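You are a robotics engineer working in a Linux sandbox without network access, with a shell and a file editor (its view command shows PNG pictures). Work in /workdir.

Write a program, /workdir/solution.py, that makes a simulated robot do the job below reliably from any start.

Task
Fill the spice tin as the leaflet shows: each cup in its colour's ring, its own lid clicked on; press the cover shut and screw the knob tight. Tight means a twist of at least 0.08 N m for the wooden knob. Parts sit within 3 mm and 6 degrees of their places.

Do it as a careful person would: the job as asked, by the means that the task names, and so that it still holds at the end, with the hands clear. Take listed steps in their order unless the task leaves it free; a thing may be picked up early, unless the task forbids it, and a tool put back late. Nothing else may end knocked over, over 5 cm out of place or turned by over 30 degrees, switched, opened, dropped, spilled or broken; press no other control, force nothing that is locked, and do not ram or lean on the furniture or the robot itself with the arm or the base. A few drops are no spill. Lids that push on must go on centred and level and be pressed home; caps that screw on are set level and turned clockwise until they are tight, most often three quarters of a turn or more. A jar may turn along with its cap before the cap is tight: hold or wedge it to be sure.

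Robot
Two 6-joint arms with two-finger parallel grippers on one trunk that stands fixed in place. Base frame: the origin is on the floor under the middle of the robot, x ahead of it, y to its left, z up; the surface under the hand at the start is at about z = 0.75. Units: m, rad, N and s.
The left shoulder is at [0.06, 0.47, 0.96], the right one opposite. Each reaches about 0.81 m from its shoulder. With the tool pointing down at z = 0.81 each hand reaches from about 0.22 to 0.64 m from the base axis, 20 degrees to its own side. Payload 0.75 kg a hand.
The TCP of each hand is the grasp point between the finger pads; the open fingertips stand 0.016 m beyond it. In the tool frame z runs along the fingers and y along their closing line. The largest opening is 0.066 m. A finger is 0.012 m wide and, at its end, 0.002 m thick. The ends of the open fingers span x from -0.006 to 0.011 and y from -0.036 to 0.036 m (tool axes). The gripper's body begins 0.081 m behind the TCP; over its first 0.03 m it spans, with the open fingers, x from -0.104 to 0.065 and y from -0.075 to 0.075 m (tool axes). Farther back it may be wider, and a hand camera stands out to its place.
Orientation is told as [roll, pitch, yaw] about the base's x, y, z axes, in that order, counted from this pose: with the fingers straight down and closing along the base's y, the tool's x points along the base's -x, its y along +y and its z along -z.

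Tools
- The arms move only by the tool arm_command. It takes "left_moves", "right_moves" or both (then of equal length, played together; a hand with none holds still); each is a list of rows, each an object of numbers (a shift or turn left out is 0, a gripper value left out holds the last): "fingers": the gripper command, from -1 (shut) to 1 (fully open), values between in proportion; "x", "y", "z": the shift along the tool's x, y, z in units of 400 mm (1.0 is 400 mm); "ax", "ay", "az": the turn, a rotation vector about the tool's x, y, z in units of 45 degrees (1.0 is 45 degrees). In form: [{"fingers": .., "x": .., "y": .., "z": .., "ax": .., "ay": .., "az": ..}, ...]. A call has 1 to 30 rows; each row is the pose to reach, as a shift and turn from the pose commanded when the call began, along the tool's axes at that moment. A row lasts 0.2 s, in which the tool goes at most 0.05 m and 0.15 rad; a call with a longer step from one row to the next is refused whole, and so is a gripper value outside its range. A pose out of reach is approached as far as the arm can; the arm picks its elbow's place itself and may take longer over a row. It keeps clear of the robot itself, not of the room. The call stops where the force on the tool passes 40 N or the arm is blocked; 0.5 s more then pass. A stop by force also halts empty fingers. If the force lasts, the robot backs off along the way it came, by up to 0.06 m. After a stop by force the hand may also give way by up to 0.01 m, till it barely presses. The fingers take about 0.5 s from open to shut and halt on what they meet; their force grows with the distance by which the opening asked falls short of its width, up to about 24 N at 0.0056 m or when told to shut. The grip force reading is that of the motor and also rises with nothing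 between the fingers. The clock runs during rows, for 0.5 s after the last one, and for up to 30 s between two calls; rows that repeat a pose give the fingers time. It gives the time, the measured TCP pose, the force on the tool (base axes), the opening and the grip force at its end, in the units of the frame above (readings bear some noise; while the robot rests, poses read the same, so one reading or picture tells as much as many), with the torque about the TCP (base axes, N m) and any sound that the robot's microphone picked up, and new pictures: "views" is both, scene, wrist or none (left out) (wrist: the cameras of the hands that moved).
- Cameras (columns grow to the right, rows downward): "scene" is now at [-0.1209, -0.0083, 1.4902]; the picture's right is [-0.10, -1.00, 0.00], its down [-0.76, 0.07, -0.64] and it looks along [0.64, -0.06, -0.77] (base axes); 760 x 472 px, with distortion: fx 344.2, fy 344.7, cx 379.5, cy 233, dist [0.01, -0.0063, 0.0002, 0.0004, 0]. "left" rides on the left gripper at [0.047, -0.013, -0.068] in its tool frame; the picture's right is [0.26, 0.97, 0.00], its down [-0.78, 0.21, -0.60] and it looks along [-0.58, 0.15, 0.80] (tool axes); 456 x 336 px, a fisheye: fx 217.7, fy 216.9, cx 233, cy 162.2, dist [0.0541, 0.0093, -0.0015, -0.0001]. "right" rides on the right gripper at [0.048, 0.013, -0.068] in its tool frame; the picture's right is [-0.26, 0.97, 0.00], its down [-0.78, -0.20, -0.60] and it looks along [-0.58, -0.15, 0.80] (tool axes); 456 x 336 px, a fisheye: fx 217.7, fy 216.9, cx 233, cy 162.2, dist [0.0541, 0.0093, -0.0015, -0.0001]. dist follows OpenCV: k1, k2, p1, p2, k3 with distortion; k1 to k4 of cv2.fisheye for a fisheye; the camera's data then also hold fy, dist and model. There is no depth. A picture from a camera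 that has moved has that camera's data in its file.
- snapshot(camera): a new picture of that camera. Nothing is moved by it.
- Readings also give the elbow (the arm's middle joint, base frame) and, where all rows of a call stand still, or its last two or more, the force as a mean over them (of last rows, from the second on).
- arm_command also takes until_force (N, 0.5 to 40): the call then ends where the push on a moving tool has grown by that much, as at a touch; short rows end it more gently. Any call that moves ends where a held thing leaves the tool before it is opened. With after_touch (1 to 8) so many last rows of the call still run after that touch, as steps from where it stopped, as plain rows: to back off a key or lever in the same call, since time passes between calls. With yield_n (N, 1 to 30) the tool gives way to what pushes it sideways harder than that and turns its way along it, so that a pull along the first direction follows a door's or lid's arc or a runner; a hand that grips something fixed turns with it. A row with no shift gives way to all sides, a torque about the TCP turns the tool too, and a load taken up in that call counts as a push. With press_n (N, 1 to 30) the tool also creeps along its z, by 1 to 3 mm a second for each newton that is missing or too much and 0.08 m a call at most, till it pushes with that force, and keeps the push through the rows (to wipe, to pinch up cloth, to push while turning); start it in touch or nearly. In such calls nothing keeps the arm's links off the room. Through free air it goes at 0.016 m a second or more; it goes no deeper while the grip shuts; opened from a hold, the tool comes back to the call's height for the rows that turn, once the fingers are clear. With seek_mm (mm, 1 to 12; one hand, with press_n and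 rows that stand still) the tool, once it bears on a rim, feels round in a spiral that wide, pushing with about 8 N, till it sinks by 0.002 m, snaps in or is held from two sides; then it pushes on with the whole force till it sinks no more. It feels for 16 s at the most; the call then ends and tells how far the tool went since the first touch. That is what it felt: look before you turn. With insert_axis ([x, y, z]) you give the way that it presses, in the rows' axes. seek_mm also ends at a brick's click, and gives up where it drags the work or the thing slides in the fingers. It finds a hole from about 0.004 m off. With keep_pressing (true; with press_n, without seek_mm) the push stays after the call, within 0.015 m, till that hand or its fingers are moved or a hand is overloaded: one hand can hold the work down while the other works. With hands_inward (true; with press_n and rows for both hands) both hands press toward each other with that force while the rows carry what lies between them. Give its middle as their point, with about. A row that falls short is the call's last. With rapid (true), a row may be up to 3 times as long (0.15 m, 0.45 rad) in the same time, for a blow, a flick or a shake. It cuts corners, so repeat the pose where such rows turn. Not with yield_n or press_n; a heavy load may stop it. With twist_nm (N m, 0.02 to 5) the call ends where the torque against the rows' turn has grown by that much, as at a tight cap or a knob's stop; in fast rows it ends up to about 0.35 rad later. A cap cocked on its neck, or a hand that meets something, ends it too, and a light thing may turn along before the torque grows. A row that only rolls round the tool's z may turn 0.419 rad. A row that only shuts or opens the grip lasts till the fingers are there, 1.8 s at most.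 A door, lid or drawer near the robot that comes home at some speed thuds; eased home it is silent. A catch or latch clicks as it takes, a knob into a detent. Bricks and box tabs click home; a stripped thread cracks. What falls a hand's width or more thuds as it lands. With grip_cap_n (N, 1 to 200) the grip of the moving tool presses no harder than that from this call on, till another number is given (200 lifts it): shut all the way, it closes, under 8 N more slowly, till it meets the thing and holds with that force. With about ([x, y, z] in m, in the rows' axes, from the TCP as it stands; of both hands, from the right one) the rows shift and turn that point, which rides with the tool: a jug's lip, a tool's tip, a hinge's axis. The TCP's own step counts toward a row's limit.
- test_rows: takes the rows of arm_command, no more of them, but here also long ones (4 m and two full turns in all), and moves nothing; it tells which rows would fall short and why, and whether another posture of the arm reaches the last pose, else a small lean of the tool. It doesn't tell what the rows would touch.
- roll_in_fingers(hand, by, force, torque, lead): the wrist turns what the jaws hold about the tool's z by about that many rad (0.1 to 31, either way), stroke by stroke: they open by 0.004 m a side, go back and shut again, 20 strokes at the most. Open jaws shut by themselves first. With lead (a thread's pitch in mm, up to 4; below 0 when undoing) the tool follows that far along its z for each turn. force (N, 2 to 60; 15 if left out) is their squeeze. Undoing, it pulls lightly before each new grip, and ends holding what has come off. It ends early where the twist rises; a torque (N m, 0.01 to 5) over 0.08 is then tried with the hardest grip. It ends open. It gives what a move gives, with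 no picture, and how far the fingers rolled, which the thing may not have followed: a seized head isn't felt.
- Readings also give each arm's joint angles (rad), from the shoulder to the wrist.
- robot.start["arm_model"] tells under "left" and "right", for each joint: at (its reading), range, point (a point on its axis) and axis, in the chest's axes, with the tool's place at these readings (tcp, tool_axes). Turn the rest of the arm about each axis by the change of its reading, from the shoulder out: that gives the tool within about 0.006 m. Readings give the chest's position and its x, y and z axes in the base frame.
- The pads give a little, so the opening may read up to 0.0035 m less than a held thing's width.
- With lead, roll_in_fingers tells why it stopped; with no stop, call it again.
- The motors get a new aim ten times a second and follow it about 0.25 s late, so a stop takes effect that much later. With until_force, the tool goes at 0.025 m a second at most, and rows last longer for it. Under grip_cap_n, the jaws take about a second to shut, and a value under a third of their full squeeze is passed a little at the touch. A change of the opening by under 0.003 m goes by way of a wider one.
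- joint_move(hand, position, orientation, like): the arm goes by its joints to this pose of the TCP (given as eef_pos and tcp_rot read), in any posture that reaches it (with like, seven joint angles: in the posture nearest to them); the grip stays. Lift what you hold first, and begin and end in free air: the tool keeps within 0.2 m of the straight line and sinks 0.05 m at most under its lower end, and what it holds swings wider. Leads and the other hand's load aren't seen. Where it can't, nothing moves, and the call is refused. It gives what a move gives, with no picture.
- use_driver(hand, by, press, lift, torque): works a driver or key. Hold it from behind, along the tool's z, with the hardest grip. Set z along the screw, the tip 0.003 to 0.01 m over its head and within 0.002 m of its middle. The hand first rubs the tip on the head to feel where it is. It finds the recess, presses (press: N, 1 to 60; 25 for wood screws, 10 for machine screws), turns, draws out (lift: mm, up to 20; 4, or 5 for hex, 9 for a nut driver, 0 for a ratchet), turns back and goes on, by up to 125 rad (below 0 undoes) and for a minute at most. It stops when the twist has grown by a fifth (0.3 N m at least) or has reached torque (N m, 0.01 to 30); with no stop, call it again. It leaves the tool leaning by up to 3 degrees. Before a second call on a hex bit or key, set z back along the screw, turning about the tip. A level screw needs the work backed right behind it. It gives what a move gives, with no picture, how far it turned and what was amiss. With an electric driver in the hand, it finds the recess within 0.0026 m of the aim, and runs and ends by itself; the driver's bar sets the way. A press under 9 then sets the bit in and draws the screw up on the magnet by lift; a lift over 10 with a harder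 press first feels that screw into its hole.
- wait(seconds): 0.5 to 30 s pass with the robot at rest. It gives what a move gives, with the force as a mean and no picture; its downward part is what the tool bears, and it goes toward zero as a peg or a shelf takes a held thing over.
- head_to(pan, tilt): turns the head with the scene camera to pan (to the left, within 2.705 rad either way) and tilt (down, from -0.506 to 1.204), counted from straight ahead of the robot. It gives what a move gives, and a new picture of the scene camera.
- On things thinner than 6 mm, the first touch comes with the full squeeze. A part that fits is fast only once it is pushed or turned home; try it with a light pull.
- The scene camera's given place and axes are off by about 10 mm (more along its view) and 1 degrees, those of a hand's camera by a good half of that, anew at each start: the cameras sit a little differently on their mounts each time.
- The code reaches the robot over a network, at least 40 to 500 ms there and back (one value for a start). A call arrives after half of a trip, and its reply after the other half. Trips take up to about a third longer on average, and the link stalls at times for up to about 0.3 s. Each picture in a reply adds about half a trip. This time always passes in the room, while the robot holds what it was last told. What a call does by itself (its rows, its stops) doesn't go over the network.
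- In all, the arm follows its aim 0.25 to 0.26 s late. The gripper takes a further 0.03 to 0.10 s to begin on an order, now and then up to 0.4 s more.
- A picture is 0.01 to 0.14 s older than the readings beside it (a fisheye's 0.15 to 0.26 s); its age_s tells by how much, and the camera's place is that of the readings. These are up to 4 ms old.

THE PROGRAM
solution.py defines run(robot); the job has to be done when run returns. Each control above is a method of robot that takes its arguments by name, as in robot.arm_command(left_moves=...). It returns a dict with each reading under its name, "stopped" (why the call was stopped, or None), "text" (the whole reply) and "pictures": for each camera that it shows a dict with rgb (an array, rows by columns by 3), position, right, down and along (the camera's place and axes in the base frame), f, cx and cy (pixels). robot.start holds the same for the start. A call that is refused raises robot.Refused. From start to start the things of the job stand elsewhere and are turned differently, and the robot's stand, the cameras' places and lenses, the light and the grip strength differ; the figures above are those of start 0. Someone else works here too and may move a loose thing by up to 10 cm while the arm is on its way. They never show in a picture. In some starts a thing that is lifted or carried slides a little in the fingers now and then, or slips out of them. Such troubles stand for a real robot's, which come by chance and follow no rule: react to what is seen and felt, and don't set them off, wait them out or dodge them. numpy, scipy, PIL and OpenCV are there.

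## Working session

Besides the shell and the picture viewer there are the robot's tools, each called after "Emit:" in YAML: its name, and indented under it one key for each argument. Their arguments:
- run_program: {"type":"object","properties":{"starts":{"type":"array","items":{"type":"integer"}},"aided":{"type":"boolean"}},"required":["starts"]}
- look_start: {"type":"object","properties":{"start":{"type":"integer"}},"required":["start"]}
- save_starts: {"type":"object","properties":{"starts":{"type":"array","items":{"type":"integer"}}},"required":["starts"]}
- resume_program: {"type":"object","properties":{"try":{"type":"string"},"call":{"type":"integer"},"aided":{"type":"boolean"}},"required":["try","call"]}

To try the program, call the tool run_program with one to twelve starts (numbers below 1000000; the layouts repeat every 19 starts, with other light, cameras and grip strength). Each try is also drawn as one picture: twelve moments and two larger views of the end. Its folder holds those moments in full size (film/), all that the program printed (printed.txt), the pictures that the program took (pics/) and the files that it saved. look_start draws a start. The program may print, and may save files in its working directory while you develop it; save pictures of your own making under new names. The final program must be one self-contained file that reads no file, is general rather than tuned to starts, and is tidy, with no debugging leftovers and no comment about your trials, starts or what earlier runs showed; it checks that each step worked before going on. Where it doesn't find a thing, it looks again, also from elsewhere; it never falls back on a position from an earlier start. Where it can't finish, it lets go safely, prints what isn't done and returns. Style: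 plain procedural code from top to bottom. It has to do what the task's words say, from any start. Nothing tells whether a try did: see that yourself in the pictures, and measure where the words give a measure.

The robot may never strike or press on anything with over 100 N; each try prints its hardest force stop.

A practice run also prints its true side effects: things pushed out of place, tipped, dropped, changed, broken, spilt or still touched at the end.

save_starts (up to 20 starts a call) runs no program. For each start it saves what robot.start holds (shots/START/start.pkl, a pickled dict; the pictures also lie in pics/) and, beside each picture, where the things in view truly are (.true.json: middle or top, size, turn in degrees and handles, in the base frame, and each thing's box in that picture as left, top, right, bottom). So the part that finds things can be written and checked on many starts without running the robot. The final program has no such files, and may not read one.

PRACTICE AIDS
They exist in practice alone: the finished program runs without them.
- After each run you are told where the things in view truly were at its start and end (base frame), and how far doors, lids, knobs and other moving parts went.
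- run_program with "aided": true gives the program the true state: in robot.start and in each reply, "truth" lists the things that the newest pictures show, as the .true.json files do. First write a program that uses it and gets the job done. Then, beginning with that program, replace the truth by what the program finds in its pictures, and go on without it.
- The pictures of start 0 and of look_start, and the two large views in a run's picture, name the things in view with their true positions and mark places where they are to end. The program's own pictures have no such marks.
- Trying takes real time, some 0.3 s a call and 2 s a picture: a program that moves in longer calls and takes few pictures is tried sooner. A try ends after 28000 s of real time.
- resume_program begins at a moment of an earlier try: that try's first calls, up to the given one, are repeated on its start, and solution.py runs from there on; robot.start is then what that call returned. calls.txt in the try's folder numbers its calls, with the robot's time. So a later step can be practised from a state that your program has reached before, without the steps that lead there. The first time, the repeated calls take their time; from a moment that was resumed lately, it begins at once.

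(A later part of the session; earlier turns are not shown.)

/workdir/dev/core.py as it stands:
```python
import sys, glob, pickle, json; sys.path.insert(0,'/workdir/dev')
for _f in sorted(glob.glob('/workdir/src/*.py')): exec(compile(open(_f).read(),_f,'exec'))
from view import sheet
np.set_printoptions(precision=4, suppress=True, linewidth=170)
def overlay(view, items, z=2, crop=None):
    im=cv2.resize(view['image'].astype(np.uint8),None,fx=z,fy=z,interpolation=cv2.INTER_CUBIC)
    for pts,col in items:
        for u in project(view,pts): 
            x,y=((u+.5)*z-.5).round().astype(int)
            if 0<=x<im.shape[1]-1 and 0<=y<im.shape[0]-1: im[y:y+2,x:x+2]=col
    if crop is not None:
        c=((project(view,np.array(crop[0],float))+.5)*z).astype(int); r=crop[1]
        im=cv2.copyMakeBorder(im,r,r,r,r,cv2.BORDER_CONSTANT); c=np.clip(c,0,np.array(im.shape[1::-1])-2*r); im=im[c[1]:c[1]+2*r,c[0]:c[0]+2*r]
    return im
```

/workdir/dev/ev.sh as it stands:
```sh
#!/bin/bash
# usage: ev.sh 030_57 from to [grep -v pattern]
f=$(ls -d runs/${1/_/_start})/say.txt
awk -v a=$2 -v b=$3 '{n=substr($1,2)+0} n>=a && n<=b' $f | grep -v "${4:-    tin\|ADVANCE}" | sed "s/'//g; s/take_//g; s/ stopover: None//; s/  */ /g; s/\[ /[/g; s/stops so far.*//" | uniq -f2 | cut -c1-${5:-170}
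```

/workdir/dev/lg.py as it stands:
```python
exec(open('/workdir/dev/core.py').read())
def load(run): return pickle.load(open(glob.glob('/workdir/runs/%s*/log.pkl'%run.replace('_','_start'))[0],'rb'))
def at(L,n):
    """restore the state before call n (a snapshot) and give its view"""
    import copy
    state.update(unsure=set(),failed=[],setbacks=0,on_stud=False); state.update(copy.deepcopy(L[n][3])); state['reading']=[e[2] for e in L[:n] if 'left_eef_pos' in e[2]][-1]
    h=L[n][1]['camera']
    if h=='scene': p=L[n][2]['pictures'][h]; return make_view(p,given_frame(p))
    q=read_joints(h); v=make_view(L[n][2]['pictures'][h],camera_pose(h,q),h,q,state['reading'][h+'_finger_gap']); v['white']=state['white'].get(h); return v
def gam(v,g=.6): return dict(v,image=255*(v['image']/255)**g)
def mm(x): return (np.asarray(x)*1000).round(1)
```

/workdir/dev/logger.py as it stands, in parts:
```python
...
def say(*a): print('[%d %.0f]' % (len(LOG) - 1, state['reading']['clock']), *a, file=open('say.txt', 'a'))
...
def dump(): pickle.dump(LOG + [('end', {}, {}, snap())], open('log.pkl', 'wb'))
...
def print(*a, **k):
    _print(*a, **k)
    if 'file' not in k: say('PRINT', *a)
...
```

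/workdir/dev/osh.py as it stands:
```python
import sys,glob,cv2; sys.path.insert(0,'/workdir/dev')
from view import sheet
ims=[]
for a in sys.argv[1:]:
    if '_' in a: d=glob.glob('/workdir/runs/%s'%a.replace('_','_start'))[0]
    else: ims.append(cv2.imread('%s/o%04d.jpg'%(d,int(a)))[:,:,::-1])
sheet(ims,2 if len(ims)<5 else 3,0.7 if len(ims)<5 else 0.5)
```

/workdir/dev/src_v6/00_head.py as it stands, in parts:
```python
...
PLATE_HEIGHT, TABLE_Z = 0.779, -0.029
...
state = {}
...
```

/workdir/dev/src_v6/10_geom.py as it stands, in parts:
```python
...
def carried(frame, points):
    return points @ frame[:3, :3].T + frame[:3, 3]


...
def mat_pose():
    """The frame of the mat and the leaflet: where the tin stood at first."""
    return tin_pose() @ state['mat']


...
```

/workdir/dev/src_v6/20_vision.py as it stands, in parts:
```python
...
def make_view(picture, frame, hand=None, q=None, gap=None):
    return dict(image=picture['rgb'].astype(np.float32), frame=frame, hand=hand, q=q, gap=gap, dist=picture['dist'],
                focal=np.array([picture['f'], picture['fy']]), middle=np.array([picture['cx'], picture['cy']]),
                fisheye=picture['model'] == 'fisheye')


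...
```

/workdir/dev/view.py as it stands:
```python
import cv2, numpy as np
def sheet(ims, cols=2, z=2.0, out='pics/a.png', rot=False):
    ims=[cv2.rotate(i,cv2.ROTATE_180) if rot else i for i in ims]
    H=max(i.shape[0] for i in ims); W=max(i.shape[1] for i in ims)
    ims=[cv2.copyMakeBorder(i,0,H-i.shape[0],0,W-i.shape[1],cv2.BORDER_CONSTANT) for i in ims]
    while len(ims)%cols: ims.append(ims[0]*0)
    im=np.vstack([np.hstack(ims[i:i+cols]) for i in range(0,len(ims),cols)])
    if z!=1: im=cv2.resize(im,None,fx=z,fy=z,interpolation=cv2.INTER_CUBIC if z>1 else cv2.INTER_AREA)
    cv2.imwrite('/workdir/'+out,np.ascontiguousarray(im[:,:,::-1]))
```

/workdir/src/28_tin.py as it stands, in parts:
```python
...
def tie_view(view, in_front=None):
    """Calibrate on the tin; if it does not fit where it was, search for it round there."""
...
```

```bash
cd /workdir; grep -n "PRINT" runs/035_start195/say.txt | head -20; dev/ev.sh 035_195 560 800 "    tin\|ADVANCE" 200 | awk '/steel-cover/{f=1} f' | head -120
```

```text
405:[419 669] PRINT black lid: it does not go into its place
622:[646 1045] PRINT wooden knob: it is not where it was
635:[661 1078] PRINT wooden knob: the fingers did not get hold of it
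648:[676 1111] PRINT wooden knob: the fingers did not get hold of it
726:[745 1309] PRINT wooden knob: the fingers did not get hold of it
751:[766 1372] PRINT wooden knob: it is not where it was
770:[784 1427] PRINT wooden knob: it is not where it was
783:[797 1460] PRINT wooden knob: it is not where it was
845:[851 1626] PRINT wooden knob: it is not where it was
858:[863 1657] PRINT wooden knob: it is not where it was
871:[875 1688] PRINT wooden knob: it is not where it was
933:[930 1855] PRINT wooden knob: it is not where it was
946:[942 1885] PRINT wooden knob: it is not where it was
947:[942 1885] PRINT Not finished: gave up on the wooden knob. Still to do: wooden knob.
[608 971] PLAN steel-cover {hand: right, lean: 0.0, cost: 0.0, yaw: 0.13, leave_yaw: 3.01,}
[609 976] travel right [0.52 -0.393 0.839] room 26.4 err [-1.5 1. 0.9 3.7 4. 4.6]
[610 976] locate steel-cover True 0.79 0.79 0.72 0.63 0.59 0.52 0.62 0.59 moved [3.7 -1.8 0.9] tilt [-1.2 0.8]
[614 981] grasped steel-cover tool [523.5 -395.2 789.4] F [-7.86, -0.93, 1.94] T [0.17, -0.17, 0.11] gap 27.2
[616 982] in hand steel-cover KEPT 0.70/0.75 72 slid [-2.3 -0.2 0. -6. 8.1 -0. ] near [-0. 0.1 0.2 -3.1 -9. 0.2] gap 27.2
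[616 982] held seat [72.2 -331.8 13.9] tilt [3.3 -2.6]
[617 989] travel right [0.446 -0.063 0.868] room 13.3 err [2.3 -1. 1.2 -3.4 -3.5 -4.6]
[618 989] in hand steel-cover KEPT 0.76/0.69 78 slid [-2.4 -0.4 -0.2 -4.4 16.2 -0.1] gap 27.2
[618 989] held seat [2.4 -1.1 21.2] tilt [-3.5 3.4]
[620 990] in hand steel-cover KEPT 0.74/0.71 76 slid [-2.4 -0.4 -0.1 -3.8 16. -0.1] gap 27.2
[620 990] held seat [3.2 1.3 16.8] tilt [-6.7 -5.3]
[622 991] in hand steel-cover KEPT 0.74/0.67 76 slid [-2.4 -0.4 -0.2 -4.1 16.4 -0.1] gap 27.2
[622 991] held seat [0.2 -0.2 12.7] tilt [1.4 2.7]
[622 991] hover steel-cover [0.2 -0.2 12.7]
[624 997] FEEL steel-cover [6.1, 3.0] [0.2 -0.4 3. ] False tool [446.6 -63.4 851.2] F [-8.3, -9.4, -2.5] T [0.14, -0.01, 0.08] gap 27.2
[626 998] in hand steel-cover KEPT 0.74/0.68 74 slid [-2.4 -0.4 -0.1 -1.6 11.5 -0.1] gap 27.1
[626 998] held seat [0.4 -0.2 -0.3] tilt [-0.6 2.9]
[626 998] lowered steel-cover [6.1, 3.0, -0.3] snapped False tool [446.8 -63.2 847.9] F [1.8, 2.6, 6.7] T [-0.23, 0.12, -0.11] gap 27.1
[628 999] ! arm_command heard: snap
[636 1011] PRESSED steel-cover True
[637 1011] SEATED steel-cover 0.82 128 seat [-1.3 0.1 0.1] tilt [-11. 1.1] snapped True
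[638 1017] travel right [0.32 -0.47 1. ] room 31.9 err [3.5 0.9 0.7 0.4 3. 10. ]
[639 1021] travel left [0.187 0.234 0.898] room 54.2 err [1.6 1.4 -1.2 4.6 -0.1 -1.3]
[641 1025] travel left [0.172 0.193 0.898] room 50.0 err [0.6 -0.4 0.3 4.6 1.5 -3.5]
[643 1031] travel left [0.227 0.248 0.898] room 49.0 err [0.4 -2.8 0.1 -3.6 -3.1 5.4]
[644 1031] guesses 0.04 60 [0.25 0.198] 0.0 [0.227 0.226] 0.0 [0.239 0.226] 1.4 [0.214 0.182] 0.0 [0.198 0.175] 1.4
[644 1031] EXAMINED wooden-knob [0.222 0.199 0.765] True 0.40 0.52 0.38 0.28 0.43 0.48 0.24 0.55 0.56 0.46 0.36 0.30 0.31 0.00 0.37 [0.23 0.231 0.764] tilt 1.46
[644 1031] PLAN wooden-knob {hand: left, lean: 1.0, cost: 1.24, yaw: -1.57, leave_yaw: -0.39, stopover: (array([0.301, -0.122, 0.76 ]), 0.0)}
[645 1045] travel left [0.255 0.231 0.826] room 33.7 err [-0.8 0.4 -1.4 0.6 0.7 -6.6]
[646 1045] locate wooden-knob False 0.44 0.44 moved [-0.6 -15.3 1.3] tilt [999.5 -3.7]
[646 1045] PRINT wooden knob: it is not where it was
[651 1052] travel left [0.205 0.262 0.907] room 50.5 err [0.9 -1. 0.1 -1.2 0.7 1.6]
[653 1055] travel left [0.213 0.224 0.872] room 26.1 err [-0.6 1.8 -0.5 3.1 2.8 -3.4]
[655 1061] travel left [0.244 0.263 0.872] room 25.8 err [-0.2 -0.4 -0.1 -3.7 -3.8 -0.3]
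[656 1061] guesses 0.04 60 [0.271 0.222] 1.4 [0.267 0.222] 0.0 [0.267 0.222] 1.4 [0.267 0.258] 0.0 [0.271 0.226] 1.4
[656 1061] EXAMINED wooden-knob [0.244 0.231 0.774] True 0.57 0.48 0.44 0.40 0.39 0.49 0.42 0.28 0.36 0.41 0.42 0.38 0.45 0.43 0.43 [0.253 0.221 0.771] tilt 1.40
[656 1061] PLAN wooden-knob {hand: left, lean: 0.9, cost: 1.34, yaw: -1.83, leave_yaw: -0.39, stopover: (array([0.301, -0.123, 0.759]), 0.0)}
[657 1074] travel left [0.278 0.222 0.833] room 31.2 err [-1.5 1.7 -0.6 2.9 3.5 0.5]
[658 1074] locate wooden-knob True 0.54 0.54 moved [9.4 4.5 0.2] tilt [986.8 -6.8]
[661 1078] PRINT wooden knob: the fingers did not get hold of it
[666 1085] travel left [0.25 0.243 0.871] room 40.1 err [1.2 0.3 -0.7 4.8 -1.6 -2.8]
[668 1088] travel left [0.246 0.216 0.871] room 40.5 err [-0.3 2.4 -0.1 1.4 3.5 0.2]
[670 1094] travel left [0.274 0.257 0.871] room 48.5 err [-1.3 0.3 -0.3 2.4 -0.5 3.4]
[671 1094] guesses 0.04 57 [0.271 0.218] 1.4 [0.267 0.222] 0.0 [0.272 0.258] 1.4 [0.271 0.218] 3.1 [0.271 0.218] 1.4
[671 1094] EXAMINED wooden-knob [0.276 0.225 0.773] True 0.45 0.40 0.59 0.42 0.46 0.45 0.32 0.45 0.53 0.39 0.50 0.37 0.36 0.44 0.43 [0.262 0.224 0.772] tilt 1.43
[671 1094] PLAN wooden-knob {hand: left, lean: 0.8, cost: 1.65, yaw: -1.7, leave_yaw: -0.39, stopover: (array([0.301, -0.123, 0.759]), 0.0)}
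[672 1107] travel left [0.289 0.224 0.832] room 39.8 err [-1.5 1.4 -0.8 2.3 2.8 -3.7]
[673 1107] locate wooden-knob True 0.54 0.54 moved [1.9 -6. 1.7] tilt [999.3 -13.8]
[676 1111] PRINT wooden knob: the fingers did not get hold of it
[681 1118] travel left [0.252 0.236 0.871] room 41.1 err [-0. -1.1 0.1 -4. -2.6 2.3]
[683 1122] travel left [0.248 0.208 0.871] room 41.6 err [-0.3 1.3 -1.3 3.4 1.1 1.1]
[685 1128] travel left [0.276 0.249 0.871] room 51.0 err [-0. -0.7 0.5 -1. 3. 4.4]
[686 1128] guesses 0.04 55 [0.271 0.23 ] 1.4 [0.271 0.186] 1.4 [0.271 0.218] 0.0 [0.271 0.182] 0.0 [0.271 0.21 ] 1.4
[686 1128] EXAMINED wooden-knob [0.278 0.217 0.773] False 0.47 0.40 0.53 0.40 0.34 0.53 0.53 0.38 0.39 0.33 0.42 0.33 0.40 0.33 0.32
[686 1128] guesses 0.14 60 [0.271 0.23 ] 1.4 [0.271 0.182] 1.4 [0.272 0.274] 1.4 [0.271 0.218] 0.0 [0.271 0.174] 0.0
[687 1139] travel left [0.245 0.248 0.867] room 32.4 err [-0. 0.7 -0.1 -2.4 -0.9 -3.6]
[689 1143] travel left [0.241 0.22 0.867] room 34.9 err [-1.4 2. -1.2 2.7 4.7 1.2]
[691 1149] travel left [0.269 0.261 0.867] room 44.0 err [-1.1 1. -0.6 4.7 -1.1 4.5]
[692 1149] guesses 0.04 60 [0.272 0.266] 1.4 [0.267 0.222] 0.0 [0.272 0.226] 1.4 [0.267 0.222] 1.4 [0.272 0.226] 1.4
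[692 1149] EXAMINED wooden-knob [0.271 0.23 0.769] False 0.43 0.47 0.44 0.53 0.36 0.37 0.39 0.44 0.49 0.36 0.32 0.36 0.39 0.48 0.47
[693 1155] travel left [0.246 0.202 0.867] room 31.5 err [-1.8 2.7 -2. 6.4 5.9 -1.8]
[695 1158] travel left [0.24 0.175 0.867] room 31.8 err [0.5 0.5 0.4 -0.8 -1.6 -1.7]
[697 1164] travel left [0.272 0.213 0.867] room 45.5 err [0.3 -1.6 1.1 -5.2 -2.9 0.1]
[698 1164] guesses 0.04 60 [0.271 0.182] 1.4 [0.267 0.178] 0.0 [0.271 0.218] 1.4 [0.271 0.178] 1.4 [0.271 0.146] 1.4
[698 1164] EXAMINED wooden-knob [0.271 0.182 0.769] False 0.46 0.43 0.46 0.45 0.43 0.47 0.41 0.40 0.48 0.33 0.49 0.34 0.45 0.35 0.49
[699 1172] travel left [0.32 0.47 1. ] room 56.9 err [-1. 0.3 -2.6 -2.2 5.1 -3.2]
[701 1177] travel left [0.398 -0.013 0.913] room 74.2 err [2. 1.9 1.4 1.2 -2.9 5.3]
[703 1180] travel left [0.525 0.089 0.889] room 46.9 err [3.2 0.7 4.1 3.8 -6.2 7.3]
[705 1184] travel left [0.486 0.247 0.937] room 55.2 err [0.1 0.4 -3.7 -0.5 7.7 -4.5]
[707 1188] travel left [0.294 0.259 0.937] room 106.4 err [0.8 0.3 -1.3 -3.6 -1.8 4.3]
[709 1190] travel left [0.286 0.112 0.937] room 91.0 err [-1.1 2. -2.1 10. 4.5 1.2]
[711 1195] travel left [0.32 0.47 1. ] room 94.1 err [0.9 -1. 0.1 -3.1 -4.2 -1.5]
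[712 1199] travel right [0.409 -0.085 0.923] room 86.4 err [0.2 -0.1 -1. -9.5 1.3 3. ]
[714 1202] travel right [0.54 -0.168 0.928] room 89.0 err [-0.6 4.1 -0.7 2.5 -4.2 5.5]
[716 1206] travel right [0.488 -0.373 0.939] room 89.8 err [2.1 0.2 -1.9 1.8 2.2 -0.5]
[718 1209] travel right [0.297 -0.384 0.939] room 108.7 err [2. -1.2 -1.4 1.1 -5.3 1.9]
[720 1212] travel right [0.288 -0.229 0.939] room 92.3 err [-2.9 -1.2 -1.7 -4.2 4.9 -1.4]
[721 1212] guesses 1.0 60 [0.223 0.199] 0.0 [0.274 0.178] 1.4 [0.274 0.142] 1.4 [0.267 -0.442] 1.4 [0.658 -0.222] 0.0
[722 1245] travel right [0.32 -0.47 1. ] room 99.8 err [-0.4 2.7 -1.8 0.1 3.9 2.6]
[723 1249] travel left [0.187 0.234 0.898] room 54.8 err [-0.3 0.1 -0.7 2. 2.5 6.3]
[725 1253] travel left [0.173 0.193 0.898] room 50.1 err [-0.5 -0.2 0. 2.9 -1.9 0. ]
[727 1259] travel left [0.228 0.248 0.898] room 49.0 err [-1.3 -2.3 -0.1 -6.1 1.7 -2. ]
[728 1259] guesses 0.04 60 [0.214 0.179] 0.0 [0.239 0.226] 1.4 [0.251 0.202] 0.0 [0.194 0.171] 1.4 [0.227 0.231] 0.0
[728 1259] EXAMINED wooden-knob [0.223 0.199 0.765] False 0.41 0.33 0.37 0.22 0.61 0.38 0.45 0.48 0.51 0.37 0.00 0.44 0.34 0.43 0.40
[729 1266] travel left [0.25 0.198 0.868] room 32.7 err [0.3 1.1 -0.1 2.8 -2.2 -1.1]
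[731 1270] travel left [0.243 0.171 0.868] room 37.2 err [-0.1 0.2 0.3 -0.9 0.5 2.1]
[733 1275] travel left [0.275 0.21 0.868] room 47.8 err [1.1 -0.8 1. -1.2 -0.7 -2.9]
[734 1275] guesses 0.04 56 [0.27 0.178] 0.0 [0.27 0.178] 1.4 [0.27 0.178] 3.1 [0.27 0.182] 1.4 [0.27 0.142] 0.0
[734 1275] EXAMINED wooden-knob [0.274 0.178 0.77 ] False 0.35 0.36 0.36 0.49 0.46 0.47 0.52 0.47 0.29 0.38 0.36 0.30 0.46 0.37 0.34
[735 1282] travel left [0.251 0.164 0.868] room 35.0 err [0.3 1.7 -1.3 5.1 1.2 1.1]
[737 1286] travel left [0.243 0.137 0.868] room 36.4 err [-0.8 0.8 -0.2 -0.2 0.9 1.3]
[739 1291] travel left [0.276 0.174 0.868] room 44.8 err [0.7 -1.3 0.2 -4. -3.1 -1.9]
[740 1291] guesses 0.04 59 [0.27 0.17] 1.4 [0.27 0.122] 1.4 [0.27 0.142] 0.0 [0.27 0.174] 3.1 [0.27 0.178] 0.0
[740 1291] EXAMINED wooden-knob [0.274 0.142 0.77 ] True 0.42 0.51 0.54 0.41 0.36 0.46 0.46 0.31 0.36 0.43 0.47 0.32 0.36 0.37 0.44 [0.262 0.179 0.772] tilt 1.50
[740 1291] PLAN wooden-knob {hand: left, lean: 1.0, cost: 1.35, yaw: -1.57, leave_yaw: -0.39, stopover: (array([0.301, -0.122, 0.759]), 0.0)}
[741 1305] travel left [0.288 0.179 0.832] room 43.4 err [-1.4 -0.1 -0.2 2.8 2.3 -1.2]
[742 1305] locate wooden-knob True 0.53 0.53 moved [-0.6 -11.3 -0.4] tilt [995.3 -8.3]
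[745 1309] PRINT wooden knob: the fingers did not get hold of it
[750 1316] travel left [0.251 0.188 0.871] room 39.7 err [0.9 -0.1 0.2 3.2 0.5 3.3]
[752 1320] travel left [0.244 0.162 0.871] room 38.7 err [-0.8 2. -0.8 6.5 1.4 -0.9]
[754 1325] travel left [0.276 0.2 0.871] room 48.2 err [-0.7 -0.2 -0.3 1.3 3. 3.4]
[755 1325] guesses 0.04 58 [0.27 0.178] 1.4 [0.27 0.178] 0.0 [0.27 0.15] 3.1 [0.27 0.134] 1.4 [0.27 0.174] 1.4
[755 1325] EXAMINED wooden-knob [0.275 0.168 0.773] False 0.40 0.42 0.43 0.51 0.42 0.36 0.39 0.41 0.25 0.36 0.42 0.51 0.44 0.48 0.34
[755 1325] guesses 0.14 60 [0.27 0.178] 1.4 [0.266 0.186] 0.0 [0.274 0.102] 1.4 [0.27 0.15] 0.0 [0.271 0.218] 1.4
[756 1336] travel left [0.246 0.198 0.866] room 31.4 err [1.5 -0.8 -0. -5.2 -3.1 -0.4]
[758 1340] travel left [0.239 0.172 0.866] room 34.3 err [-1.1 1.6 -1. 8.1 4. -1.5]
[760 1345] travel left [0.271 0.21 0.866] room 43.1 err [-0.1 -0.9 0.4 -7.1 -2. 0.5]
[761 1345] guesses 0.04 60 [0.27 0.178] 1.4 [0.266 0.174] 0.0 [0.271 0.214] 1.4 [0.267 0.21 ] 0.0 [0.27 0.142] 1.4
[761 1345] EXAMINED wooden-knob [0.27 0.178 0.768] True 0.41 0.43 0.53 0.42 0.44 0.47 0.42 0.47 0.57 0.48 0.41 0.44 0.45 0.44 0.42 [0.262 0.207 0.771] tilt 1.45
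[761 1345] PLAN wooden-knob {hand: left, lean: 0.7, cost: 1.93, yaw: -1.7, leave_yaw: -0.52, stopover: (array([0.301, -0.122, 0.759]), 0.0)}
[762 1358] travel left [0.289 0.207 0.83 ] room 38.9 err [-2.1 0.4 -1.3 2.4 7. -6.1]
[763 1358] locate wooden-knob True 0.53 0.53 moved [3.4 -7.2 2.8] tilt [999.4 -13.3]
[763 1358] PLAN wooden-knob {hand: left, lean: -0.6, cost: 0.97, yaw: 1.57, leave_yaw: 1.31, stopover: (array([0.302, -0.002, 0.759]), 0.0)}
[765 1372] travel left [0.292 0.199 0.832] room 40.0 err [-0.8 1.3 -1.1 5.9 7.2 4. ]
[766 1372] locate wooden-knob False 0.44 0.44 moved [5.7 4. -1. ] tilt [999.9 8.7]
[766 1372] PRINT wooden knob: it is not where it was
[772 1385] travel left [0.254 0.218 0.871] room 37.8 err [0. -0.5 -0.5 -2.2 2.3 5. ]
[774 1388] travel left [0.248 0.191 0.871] room 42.2 err [0.6 0.7 -0. 1. -2.7 2.8]
[776 1394] travel left [0.278 0.231 0.871] room 52.8 err [0.1 -1.1 0.3 1.2 -0.6 3. ]
[777 1394] guesses 0.04 45 [0.271 0.182] 1.4 [0.271 0.226] 1.4 [0.271 0.19 ] 0.0 [0.271 0.21 ] 3.1 [0.271 0.194] 1.4
```

View /workdir/runs/035_start195/film.png

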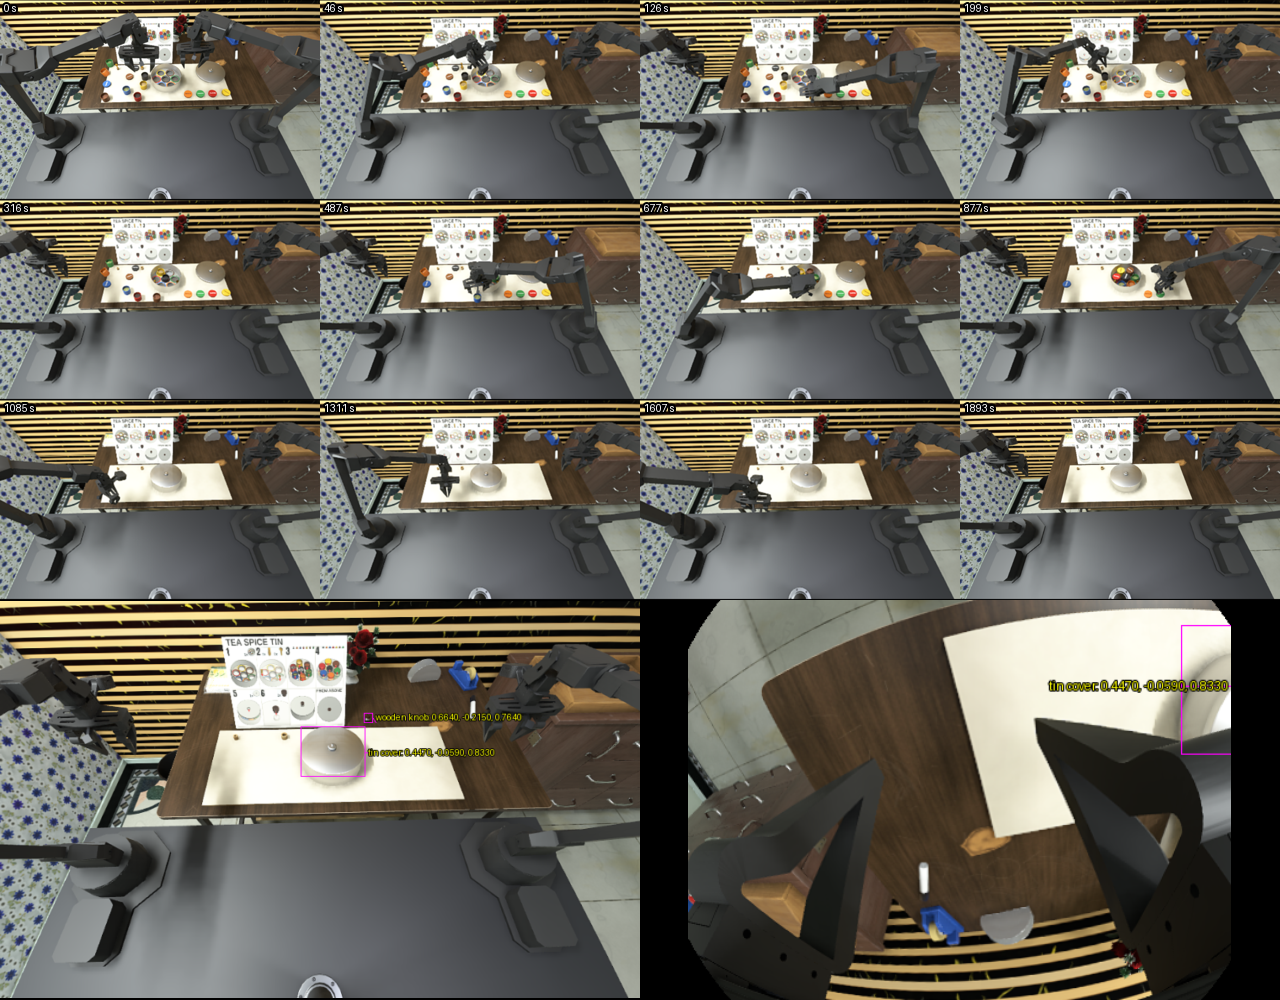

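```bash
cd /workdir; for d in runs/032_* runs/035_*; do grep -H "EXAMINED" $d/say.txt | grep -v "start195\|start201" | sed 's/runs.//; s/.say.txt//; s/  */ /g' | cut -c1-200; done; grep -h "locate wooden-knob" runs/035_*/say.txt | grep -v "999\|99[0-9]\." | awk '{print $5,$6}' | sort | uniq -c | head -50 | tr '\n' ';'
```

```text
032_start100:[162 348] EXAMINED yellow-cup [0.4 0.088 0.781] False 
032_start100:[168 367] EXAMINED yellow-cup [0.472 0.086 0.78 ] True 0.80 0.79 0.94 0.47 0.44 0.35 0.45 0.41 0.30 0.41 0.50 0.42 0.41 0.30 0.48 [0.471 0.085 0.759] tilt 0.00 vs truth [ 5.4 -9.3 1.4] 0
032_start100:[536 1056] EXAMINED green-lid [ 0.445 -0.124 0.765] True 0.81 0.88 0.75 0.85 0.90 0.77 [ 0.445 -0.121 0.793] tilt 0.00 vs truth [ 3. -1.1 -4.5] 0
032_start100:[556 1133] EXAMINED green-lid [ 0.443 -0.125 0.765] True 0.86 0.83 0.71 0.88 0.83 0.74 [ 0.446 -0.123 0.796] tilt 0.00 vs truth [ 3.7 -3.3 -2.3] 0
032_start100:[600 1233] EXAMINED green-lid [ 0.445 -0.124 0.765] True 0.82 0.83 0.66 0.86 0.83 0.75 [ 0.447 -0.123 0.795] tilt 0.00 vs truth [ 3.6 -3.4 -2.6] 0
032_start100:[638 1302] EXAMINED green-lid [ 0.444 -0.125 0.765] True 0.85 0.85 0.72 0.83 0.86 0.73 [ 0.446 -0.121 0.793] tilt 0.00 vs truth [ 2.7 0.4 -4.7] 0
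032_start100:[675 1371] EXAMINED green-lid [ 0.445 -0.124 0.765] True 0.77 0.80 0.59 0.85 0.79 0.80 [ 0.447 -0.123 0.795] tilt 0.00 vs truth [ 3.5 -3.3 -3. ] 0
032_start100:[711 1437] EXAMINED green-lid [ 0.444 -0.126 0.765] True 0.76 0.86 0.64 0.85 0.86 0.77 [ 0.445 -0.121 0.793] tilt 0.00 vs truth [ 2.8 0.2 -5. ] 0
032_start100:[750 1525] EXAMINED green-lid [ 0.444 -0.126 0.765] True 0.85 0.84 0.64 0.82 0.86 0.81 [ 0.445 -0.121 0.793] tilt 0.00 vs truth [ 3.2 -0.2 -4.7] 0
032_start100:[787 1595] EXAMINED green-lid [ 0.443 -0.126 0.765] True 0.80 0.82 0.73 0.85 0.84 0.80 [ 0.444 -0.126 0.796] tilt 0.00 vs truth [ 2.8 -3.9 -2.2] 0
032_start100:[826 1661] EXAMINED green-lid [ 0.442 -0.127 0.765] True 0.86 0.84 0.78 0.88 0.86 0.79 [ 0.444 -0.126 0.796] tilt 0.00 vs truth [ 3.9 -3.7 -2.4] 0
032_start100:[863 1728] EXAMINED green-lid [ 0.442 -0.127 0.766] True 0.80 0.79 0.72 0.84 0.81 0.75 [ 0.444 -0.126 0.795] tilt 0.00 vs truth [ 3.8 -2.6 -2.5] 0
032_start100:[900 1796] EXAMINED green-lid [ 0.441 -0.128 0.766] True 0.80 0.84 0.69 0.82 0.84 0.76 [ 0.443 -0.124 0.793] tilt 0.00 vs truth [ 2.8 0.3 -4.9] 0
032_start101:[102 225] EXAMINED brass-spoon [ 0.308 -0.03 0.788] True 0.39 0.43 0.41 0.41 0.41 0.44 0.67 0.41 0.33 0.49 0.28 0.33 0.43 0.42 0.32 [ 0.27 -0.006 0.76 ] tilt 0.00 vs truth [-0.1 -9.1 35. 
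032_start101:[113 252] EXAMINED brass-spoon [ 0.27 -0.006 0.788] True 0.47 0.74 0.46 0.33 0.40 0.54 0.46 0.44 0.44 0.37 0.59 0.33 0.38 0.29 0.47 [ 0.286 -0.025 0.77 ] tilt 1.69 vs truth [ 4.9 -2.4 13.
032_start105:[342 558] EXAMINED orange-cup [ 0.435 -0.08 0.78 ] False 
032_start105:[348 575] EXAMINED orange-cup [ 0.416 -0.024 0.78 ] True 0.83 0.72 0.76 0.45 0.40 0.33 0.46 0.48 0.51 0.44 0.44 0.39 0.37 0.43 0.41 [ 0.417 -0.023 0.759] tilt 0.00 vs truth [-0. -0.3 0.8]
032_start105:[416 696] EXAMINED yellow-lid [ 0.365 -0.527 0.765] False 
032_start105:[422 710] EXAMINED yellow-lid [ 0.425 -0.516 0.765] True 0.96 0.87 0.94 [ 0.426 -0.516 0.759] tilt 0.00 vs truth [2.8 2.4 0.6] 0
032_start105:[625 1002] EXAMINED wooden-knob [ 0.598 -0.13 0.772] True 0.68 0.79 0.81 0.58 0.46 0.51 0.41 0.52 0.53 0.32 0.64 0.42 0.47 0.63 0.42 [ 0.6 -0.128 0.759] tilt 0.00
032_start107:[332 592] EXAMINED black-lid [0.457 0.132 0.765] False 
032_start107:[338 607] EXAMINED black-lid [0.389 0.19 0.765] True 0.86 0.83 0.82 [0.384 0.187 0.759] tilt 0.00 vs truth [ 2.4 -2.8 1.2] 0
032_start107:[571 1010] EXAMINED wooden-knob [ 0.617 -0.256 0.764] True 0.85 0.82 0.85 0.56 0.45 0.53 0.68 0.41 0.53 0.53 0.46 0.56 0.39 0.51 0.47 [ 0.619 -0.259 0.751] tilt 0.00
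032_start108:[497 838] EXAMINED wooden-knob [ 0.483 -0.155 0.773] True 0.72 0.80 0.71 0.48 0.65 0.50 0.39 0.32 0.31 0.53 0.38 0.25 0.36 0.31 0.31 [ 0.485 -0.158 0.759] tilt 0.00
032_start109:[115 263] EXAMINED yellow-cup [0.392 0.156 0.781] True 0.97 0.91 0.96 0.50 0.51 0.43 0.28 0.43 0.44 0.37 0.41 0.36 0.33 0.40 0.50 [0.351 0.176 0.76 ] tilt 0.00 vs truth [ 2.5 -3. 2.1] 0
032_start109:[491 997] EXAMINED wooden-knob [ 0.405 -0.148 0.772] True 0.87 0.88 0.72 0.52 0.59 0.53 0.68 0.39 0.38 0.37 0.33 0.35 0.38 0.49 0.41 [ 0.405 -0.147 0.759] tilt 0.00
032_start110:[612 1072] EXAMINED wooden-knob [ 0.721 -0.231 0.765] True 0.83 0.93 0.75 0.56 0.49 0.45 0.38 0.52 0.52 0.55 0.34 0.48 0.52 0.70 0.29 [ 0.723 -0.232 0.751] tilt 0.00
032_start111:[449 792] EXAMINED wooden-knob [ 0.625 -0.127 0.765] True 0.67 0.71 0.62 0.35 0.52 0.58 0.36 0.58 0.43 0.54 0.36 0.49 0.36 0.37 0.38 [ 0.63 -0.124 0.752] tilt 0.00
032_start112:[525 876] EXAMINED wooden-knob [ 0.581 -0.023 0.773] True 0.81 0.94 0.00 0.42 0.71 0.00 0.64 0.46 0.00 0.43 0.60 0.00 0.63 0.50 0.00 [ 0.583 -0.021 0.759] tilt 0.00
032_start113:[74 184] EXAMINED brass-pestle [0.516 0.009 0.788] True 0.79 0.86 0.86 0.49 0.36 0.00 0.45 0.55 0.00 0.56 0.00 0.48 0.32 0.62 0.00 [0.517 0.011 0.759] tilt 0.00 vs truth [-2.8 0.6 0.6] 0
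032_start113:[127 284] EXAMINED brass-spoon [0.355 0.078 0.787] True 0.63 0.63 0.58 0.59 0.63 0.67 0.30 0.54 0.55 0.50 0.50 0.57 0.41 0.42 0.37 [0.359 0.081 0.758] tilt 0.00 vs truth [-1.9 -1.1 0.9] 0
032_start113:[139 317] EXAMINED brass-spoon [0.359 0.081 0.787] True 0.57 0.67 0.63 0.57 0.69 0.45 0.51 0.41 0.54 0.56 0.52 0.59 0.46 0.48 0.33 [0.36 0.082 0.758] tilt 0.00 vs truth [-0.9 0. 0.9] 0
032_start113:[341 611] EXAMINED blue-cup [ 0.265 -0.002 0.779] False 
032_start113:[347 628] EXAMINED blue-cup [ 0.283 -0.066 0.779] True 0.81 0.56 0.87 0.39 0.54 0.47 0.40 0.37 0.43 0.33 0.41 0.42 0.36 0.45 0.42 [ 0.283 -0.062 0.758] tilt 0.00 vs truth [-3.1 -0.1 -0.4]
032_start113:[543 939] EXAMINED blue-lid [0.357 0.19 0.764] True 0.95 0.93 0.91 [0.358 0.19 0.758] tilt 0.00 vs truth [-2. 0.5 -0.1] 0
032_start113:[629 1072] EXAMINED wooden-knob [ 0.5 -0.327 0.773] True 0.71 0.74 0.67 0.34 0.43 0.43 0.53 0.33 0.35 0.43 0.35 0.35 0.40 0.34 0.47 [ 0.5 -0.327 0.758] tilt 0.00
032_start97:[219 395] EXAMINED red-cup [0.511 0.003 0.779] True 0.82 0.94 0.92 0.43 0.52 0.38 0.36 0.47 0.47 0.36 0.51 0.46 0.36 0.48 0.47 [0.511 0.001 0.758] tilt 0.00 vs truth [-2.6 -9.9 -0. ] 0
032_start97:[623 1036] EXAMINED wooden-knob [ 0.59 -0.335 0.772] True 0.81 0.84 0.76 0.50 0.43 0.43 0.47 0.52 0.38 0.46 0.44 0.40 0.46 0.34 0.44 [ 0.594 -0.337 0.758] tilt 0.00
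032_start99:[470 755] EXAMINED wooden-knob [ 0.608 -0.11 0.765] True 0.88 0.89 0.71 0.40 0.56 0.40 0.51 0.28 0.32 0.58 0.47 0.39 0.36 0.39 0.52 [ 0.61 -0.107 0.754] tilt 0.00
035_start190:[549 1095] EXAMINED wooden-knob [ 0.526 -0.206 0.772] True 0.78 0.84 0.75 0.44 0.41 0.42 0.43 0.40 0.39 0.36 0.33 0.38 0.41 0.40 0.34 [ 0.527 -0.207 0.758] tilt 0.00
035_start191:[463 695] EXAMINED wooden-knob [ 0.509 -0.162 0.771] True 0.67 0.90 0.73 0.39 0.61 0.39 0.42 0.41 0.32 0.41 0.40 0.46 0.42 0.34 0.37 [ 0.51 -0.163 0.759] tilt 0.00
035_start192:[563 924] EXAMINED wooden-knob [ 0.591 -0.335 0.771] True 0.67 0.75 0.63 0.42 0.44 0.38 0.35 0.21 0.34 0.32 0.32 0.37 0.40 0.36 0.38 [ 0.595 -0.338 0.756] tilt 0.00
035_start193:[488 762] EXAMINED wooden-knob [ 0.588 -0.021 0.773] True 0.80 0.77 0.00 0.56 0.75 0.00 0.49 0.65 0.00 0.60 0.49 0.00 0.42 0.38 0.00 [ 0.588 -0.021 0.759] tilt 0.00
035_start196:[557 959] EXAMINED wooden-knob [ 0.592 -0.154 0.773] True 0.74 0.86 0.72 0.34 0.42 0.49 0.46 0.47 0.45 0.41 0.52 0.67 0.32 0.42 0.00 [ 0.594 -0.155 0.759] tilt 0.00
035_start197:[476 796] EXAMINED wooden-knob [ 0.472 -0.141 0.773] True 0.82 0.88 0.72 0.61 0.47 0.44 0.43 0.44 0.45 0.43 0.38 0.43 0.42 0.49 0.33 [ 0.473 -0.143 0.759] tilt 0.00
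035_start198:[518 954] EXAMINED wooden-knob [ 0.532 -0.124 0.773] True 0.74 0.86 0.73 0.51 0.45 0.44 0.42 0.28 0.41 0.39 0.44 0.46 0.55 0.38 0.41 [ 0.541 -0.125 0.758] tilt 0.00
035_start199:[323 533] EXAMINED black-lid [0.488 0.372 0.765] True 0.70 0.67 0.65 [0.492 0.377 0.759] tilt 0.31
035_start199:[658 1109] EXAMINED wooden-knob [0.538 0.013 0.772] True 0.76 0.90 0.87 0.47 0.54 0.46 0.45 0.33 0.69 0.37 0.46 0.64 0.58 0.70 0.45 [0.544 0.013 0.758] tilt 0.00
035_start200:[151 339] EXAMINED yellow-cup [0.49 0.01 0.779] False 
035_start200:[157 359] EXAMINED yellow-cup [0.497 0.074 0.779] True 0.86 0.73 0.79 0.35 0.50 0.33 0.41 0.50 0.37 0.46 0.53 0.31 0.31 0.44 0.42 [0.496 0.075 0.758] tilt 0.00
035_start200:[672 1331] EXAMINED wooden-knob [ 0.599 -0.13 0.773] True 0.71 0.87 0.77 0.42 0.48 0.51 0.64 0.42 0.59 0.46 0.64 0.41 0.33 0.36 0.68 [ 0.601 -0.128 0.758] tilt 0.00
035_start205:[589 1125] EXAMINED wooden-knob [ 0.72 -0.232 0.765] True 0.82 0.86 0.72 0.51 0.37 0.33 0.55 0.33 0.39 0.40 0.35 0.21 0.33 0.53 0.31 [ 0.723 -0.232 0.751] tilt 0.00
      1 False 0.31;      2 False 0.44;      1 False 0.46;      1 False 0.48;      1 True 0.53;      1 True 0.54;      1 True 0.67;      2 True 0.68;      2 True 0.69;      2 True 0.70;      1 True 0.71;      2 True 0.72;      2 True 0.73;      5 True 0.74;      4 True 0.75;      6 True 0.76;      7 True 0.77;     10 True 0.78;      5 True 0.79;     12 True 0.80;      6 True 0.81;      4 True 0.82;      3 True 0.83;      6 True 0.84;      3 True 0.85;      2 True 0.86;      3 True 0.87;      3 True 0.88;      1 True 0.91;      1 True 0.92;      1 True 0.95;
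```

```bash
cd /workdir; python dev/osh.py 035_195 644 656 658 721 2>&1 | tail -1; python dev/osh.py 035_195 644 656 658 740 035_201 34 44 79 95 113
```

```text
TypeError: 'NoneType' object is not subscriptable
```

View /workdir/pics/a.png

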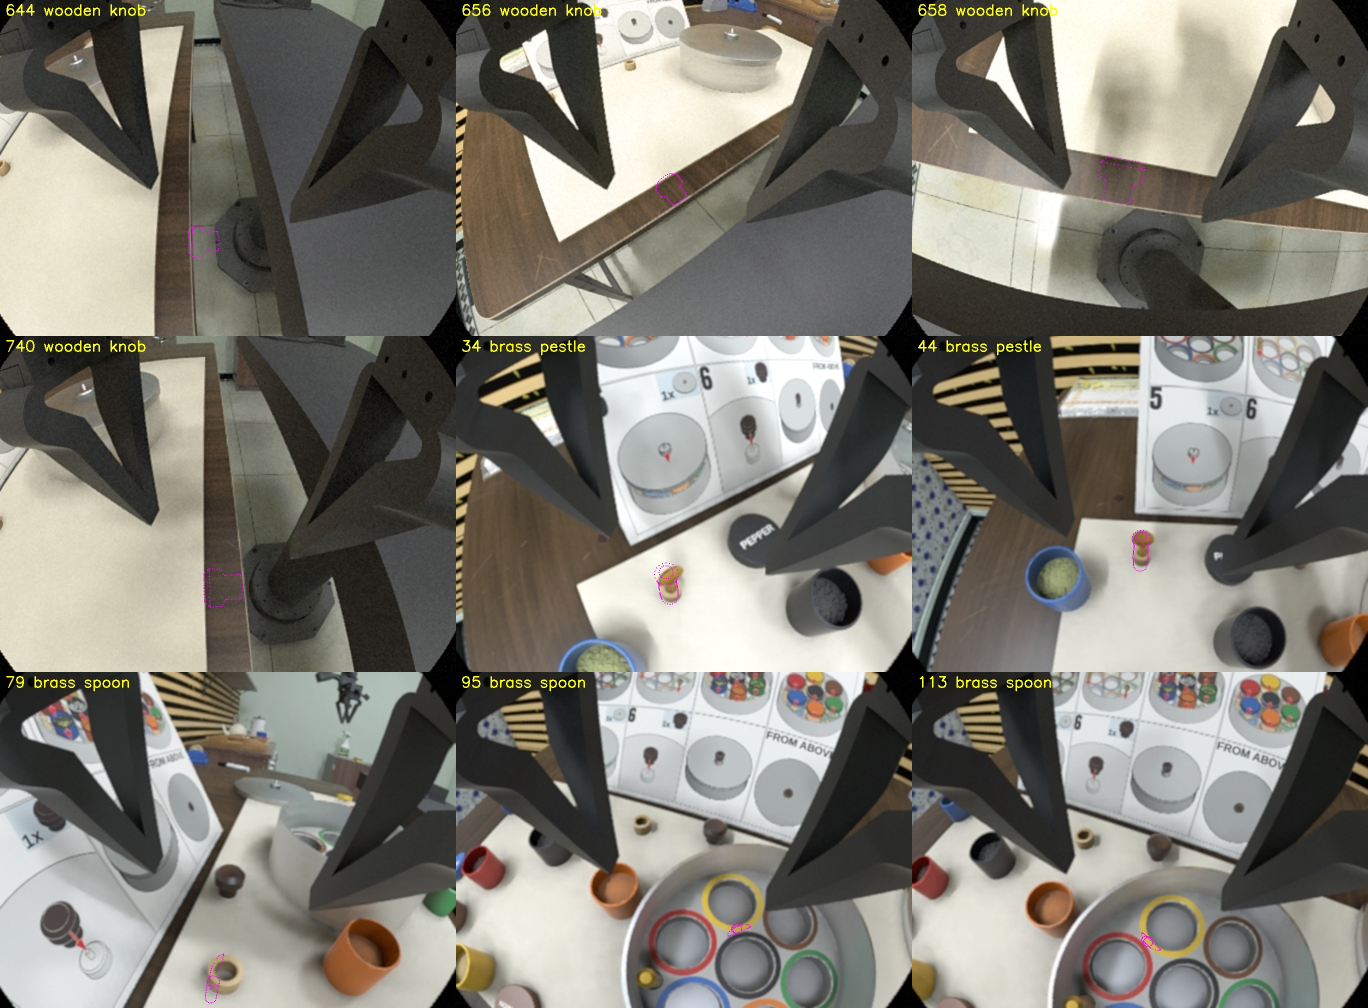

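```bash
cd /workdir; cat > dev/q12.py <<'EOF'
exec(open('/workdir/dev/lg.py').read())
ims=[]
for r in ('035_195','035_191','035_205','035_201','035_198','035_200'):
    L=load(r); n=[i for i,e in enumerate(L) if e[0]=='snapshot' and e[1]['camera']=='scene'][0]
    state.update(L[34][3]); p=L[n][2]['pictures']['scene']; v=make_view(p,mat_pose()@state['scene'])
    items=[]
    for x,c in ((-0.2,(255,0,0)),(-0.25,(0,255,0)),(0.34,(0,255,255))):
        items.append((carried(mat_pose(),np.array([[x,y,TABLE_Z] for y in np.arange(-.66,.62,.01)])),c))
    for y in (-.66,.62,.55): items.append((carried(mat_pose(),np.array([[x,y,TABLE_Z] for x in np.arange(-.3,.34,.01)])),(255,0,255)))
    ims.append(overlay(v,items)[60:560,200:1400])
sheet(ims,2,0.62)
EOF
python dev/q12.py
```

```text
(no output)
```

View /workdir/pics/a.png

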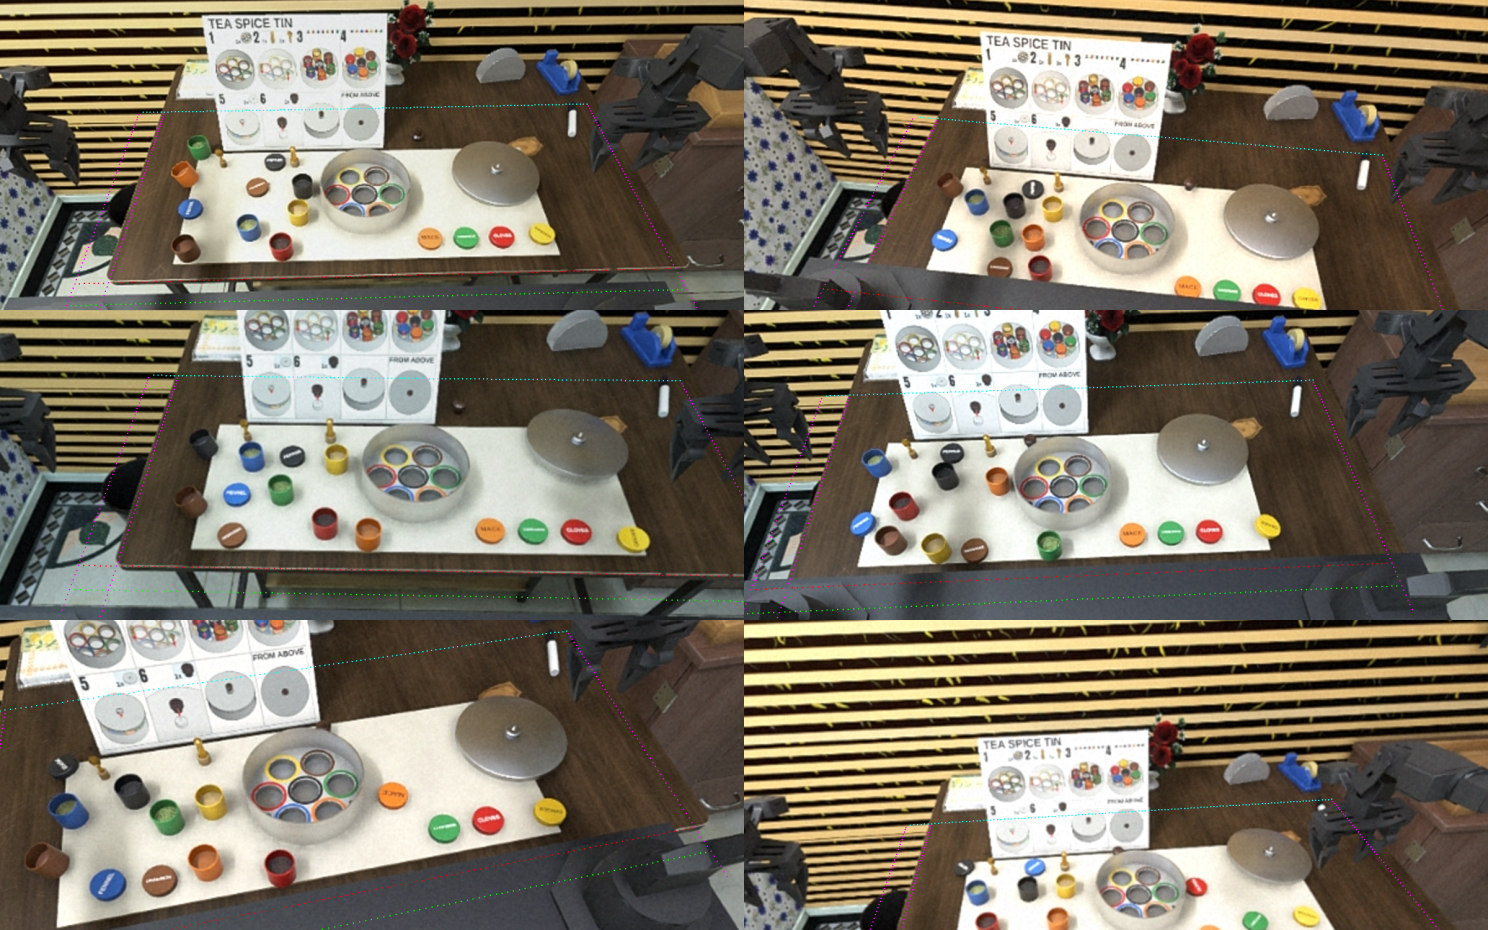

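```bash
cd /workdir; cat > dev/q13.py <<'EOF'
exec(open('/workdir/dev/lg.py').read())
import re,os
cases=[]
for d in sorted(glob.glob('/workdir/runs/03[0-9]_*')):
    if not os.path.exists(d+'/say.txt') or not os.path.exists(d+'/log.pkl'): continue
    lines=[l for l in open(d+'/say.txt') if 'EXAMINED' in l]
    if not lines: continue
    L=pickle.load(open(d+'/log.pkl','rb'))
    seen=set()
    for l in lines:
        m=re.match(r'\[(\d+) \d+\]\s+EXAMINED (\w+)-(\w+) \[([^\]]*)\] (\w+)',l)
        n=int(m[1]); part=(m[2],m[3]); place=np.array(m[4].split(),float)
        if part==('green','lid') and part in seen: continue
        seen.add(part)
        ns=[i for i in range(n-5,n+1) if L[i][0]=='snapshot' and L[i][1]['camera']!='scene'][-3:]
        try:
            views=[]
            for i in ns:
                v=at(L,i); tie_view(v); views.append({k:(x.astype(np.uint8) if k=='image' else x) for k,x in v.items() if isinstance(k,str) and k!='clear'})
        except Exception as e: print('skip',d,n,repr(e)); continue
        cases.append(dict(run=d.split('/')[-1],n=n,part=part,place=place,found=m[5]=='True',views=views,state={k:x for k,x in state.items() if k not in('reading','robot')}))
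    del L
pickle.dump(cases,open('/workdir/dev/exams.pkl','wb')); print(len(cases))
EOF
time python dev/q13.py; ls -la dev/exams.pkl
```

```text
84
-rw-r--r-- 1 agent agent 116901593 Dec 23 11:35 dev/exams.pkl
real	0m10.049s
user	0m7.903s
sys	0m1.193s
```

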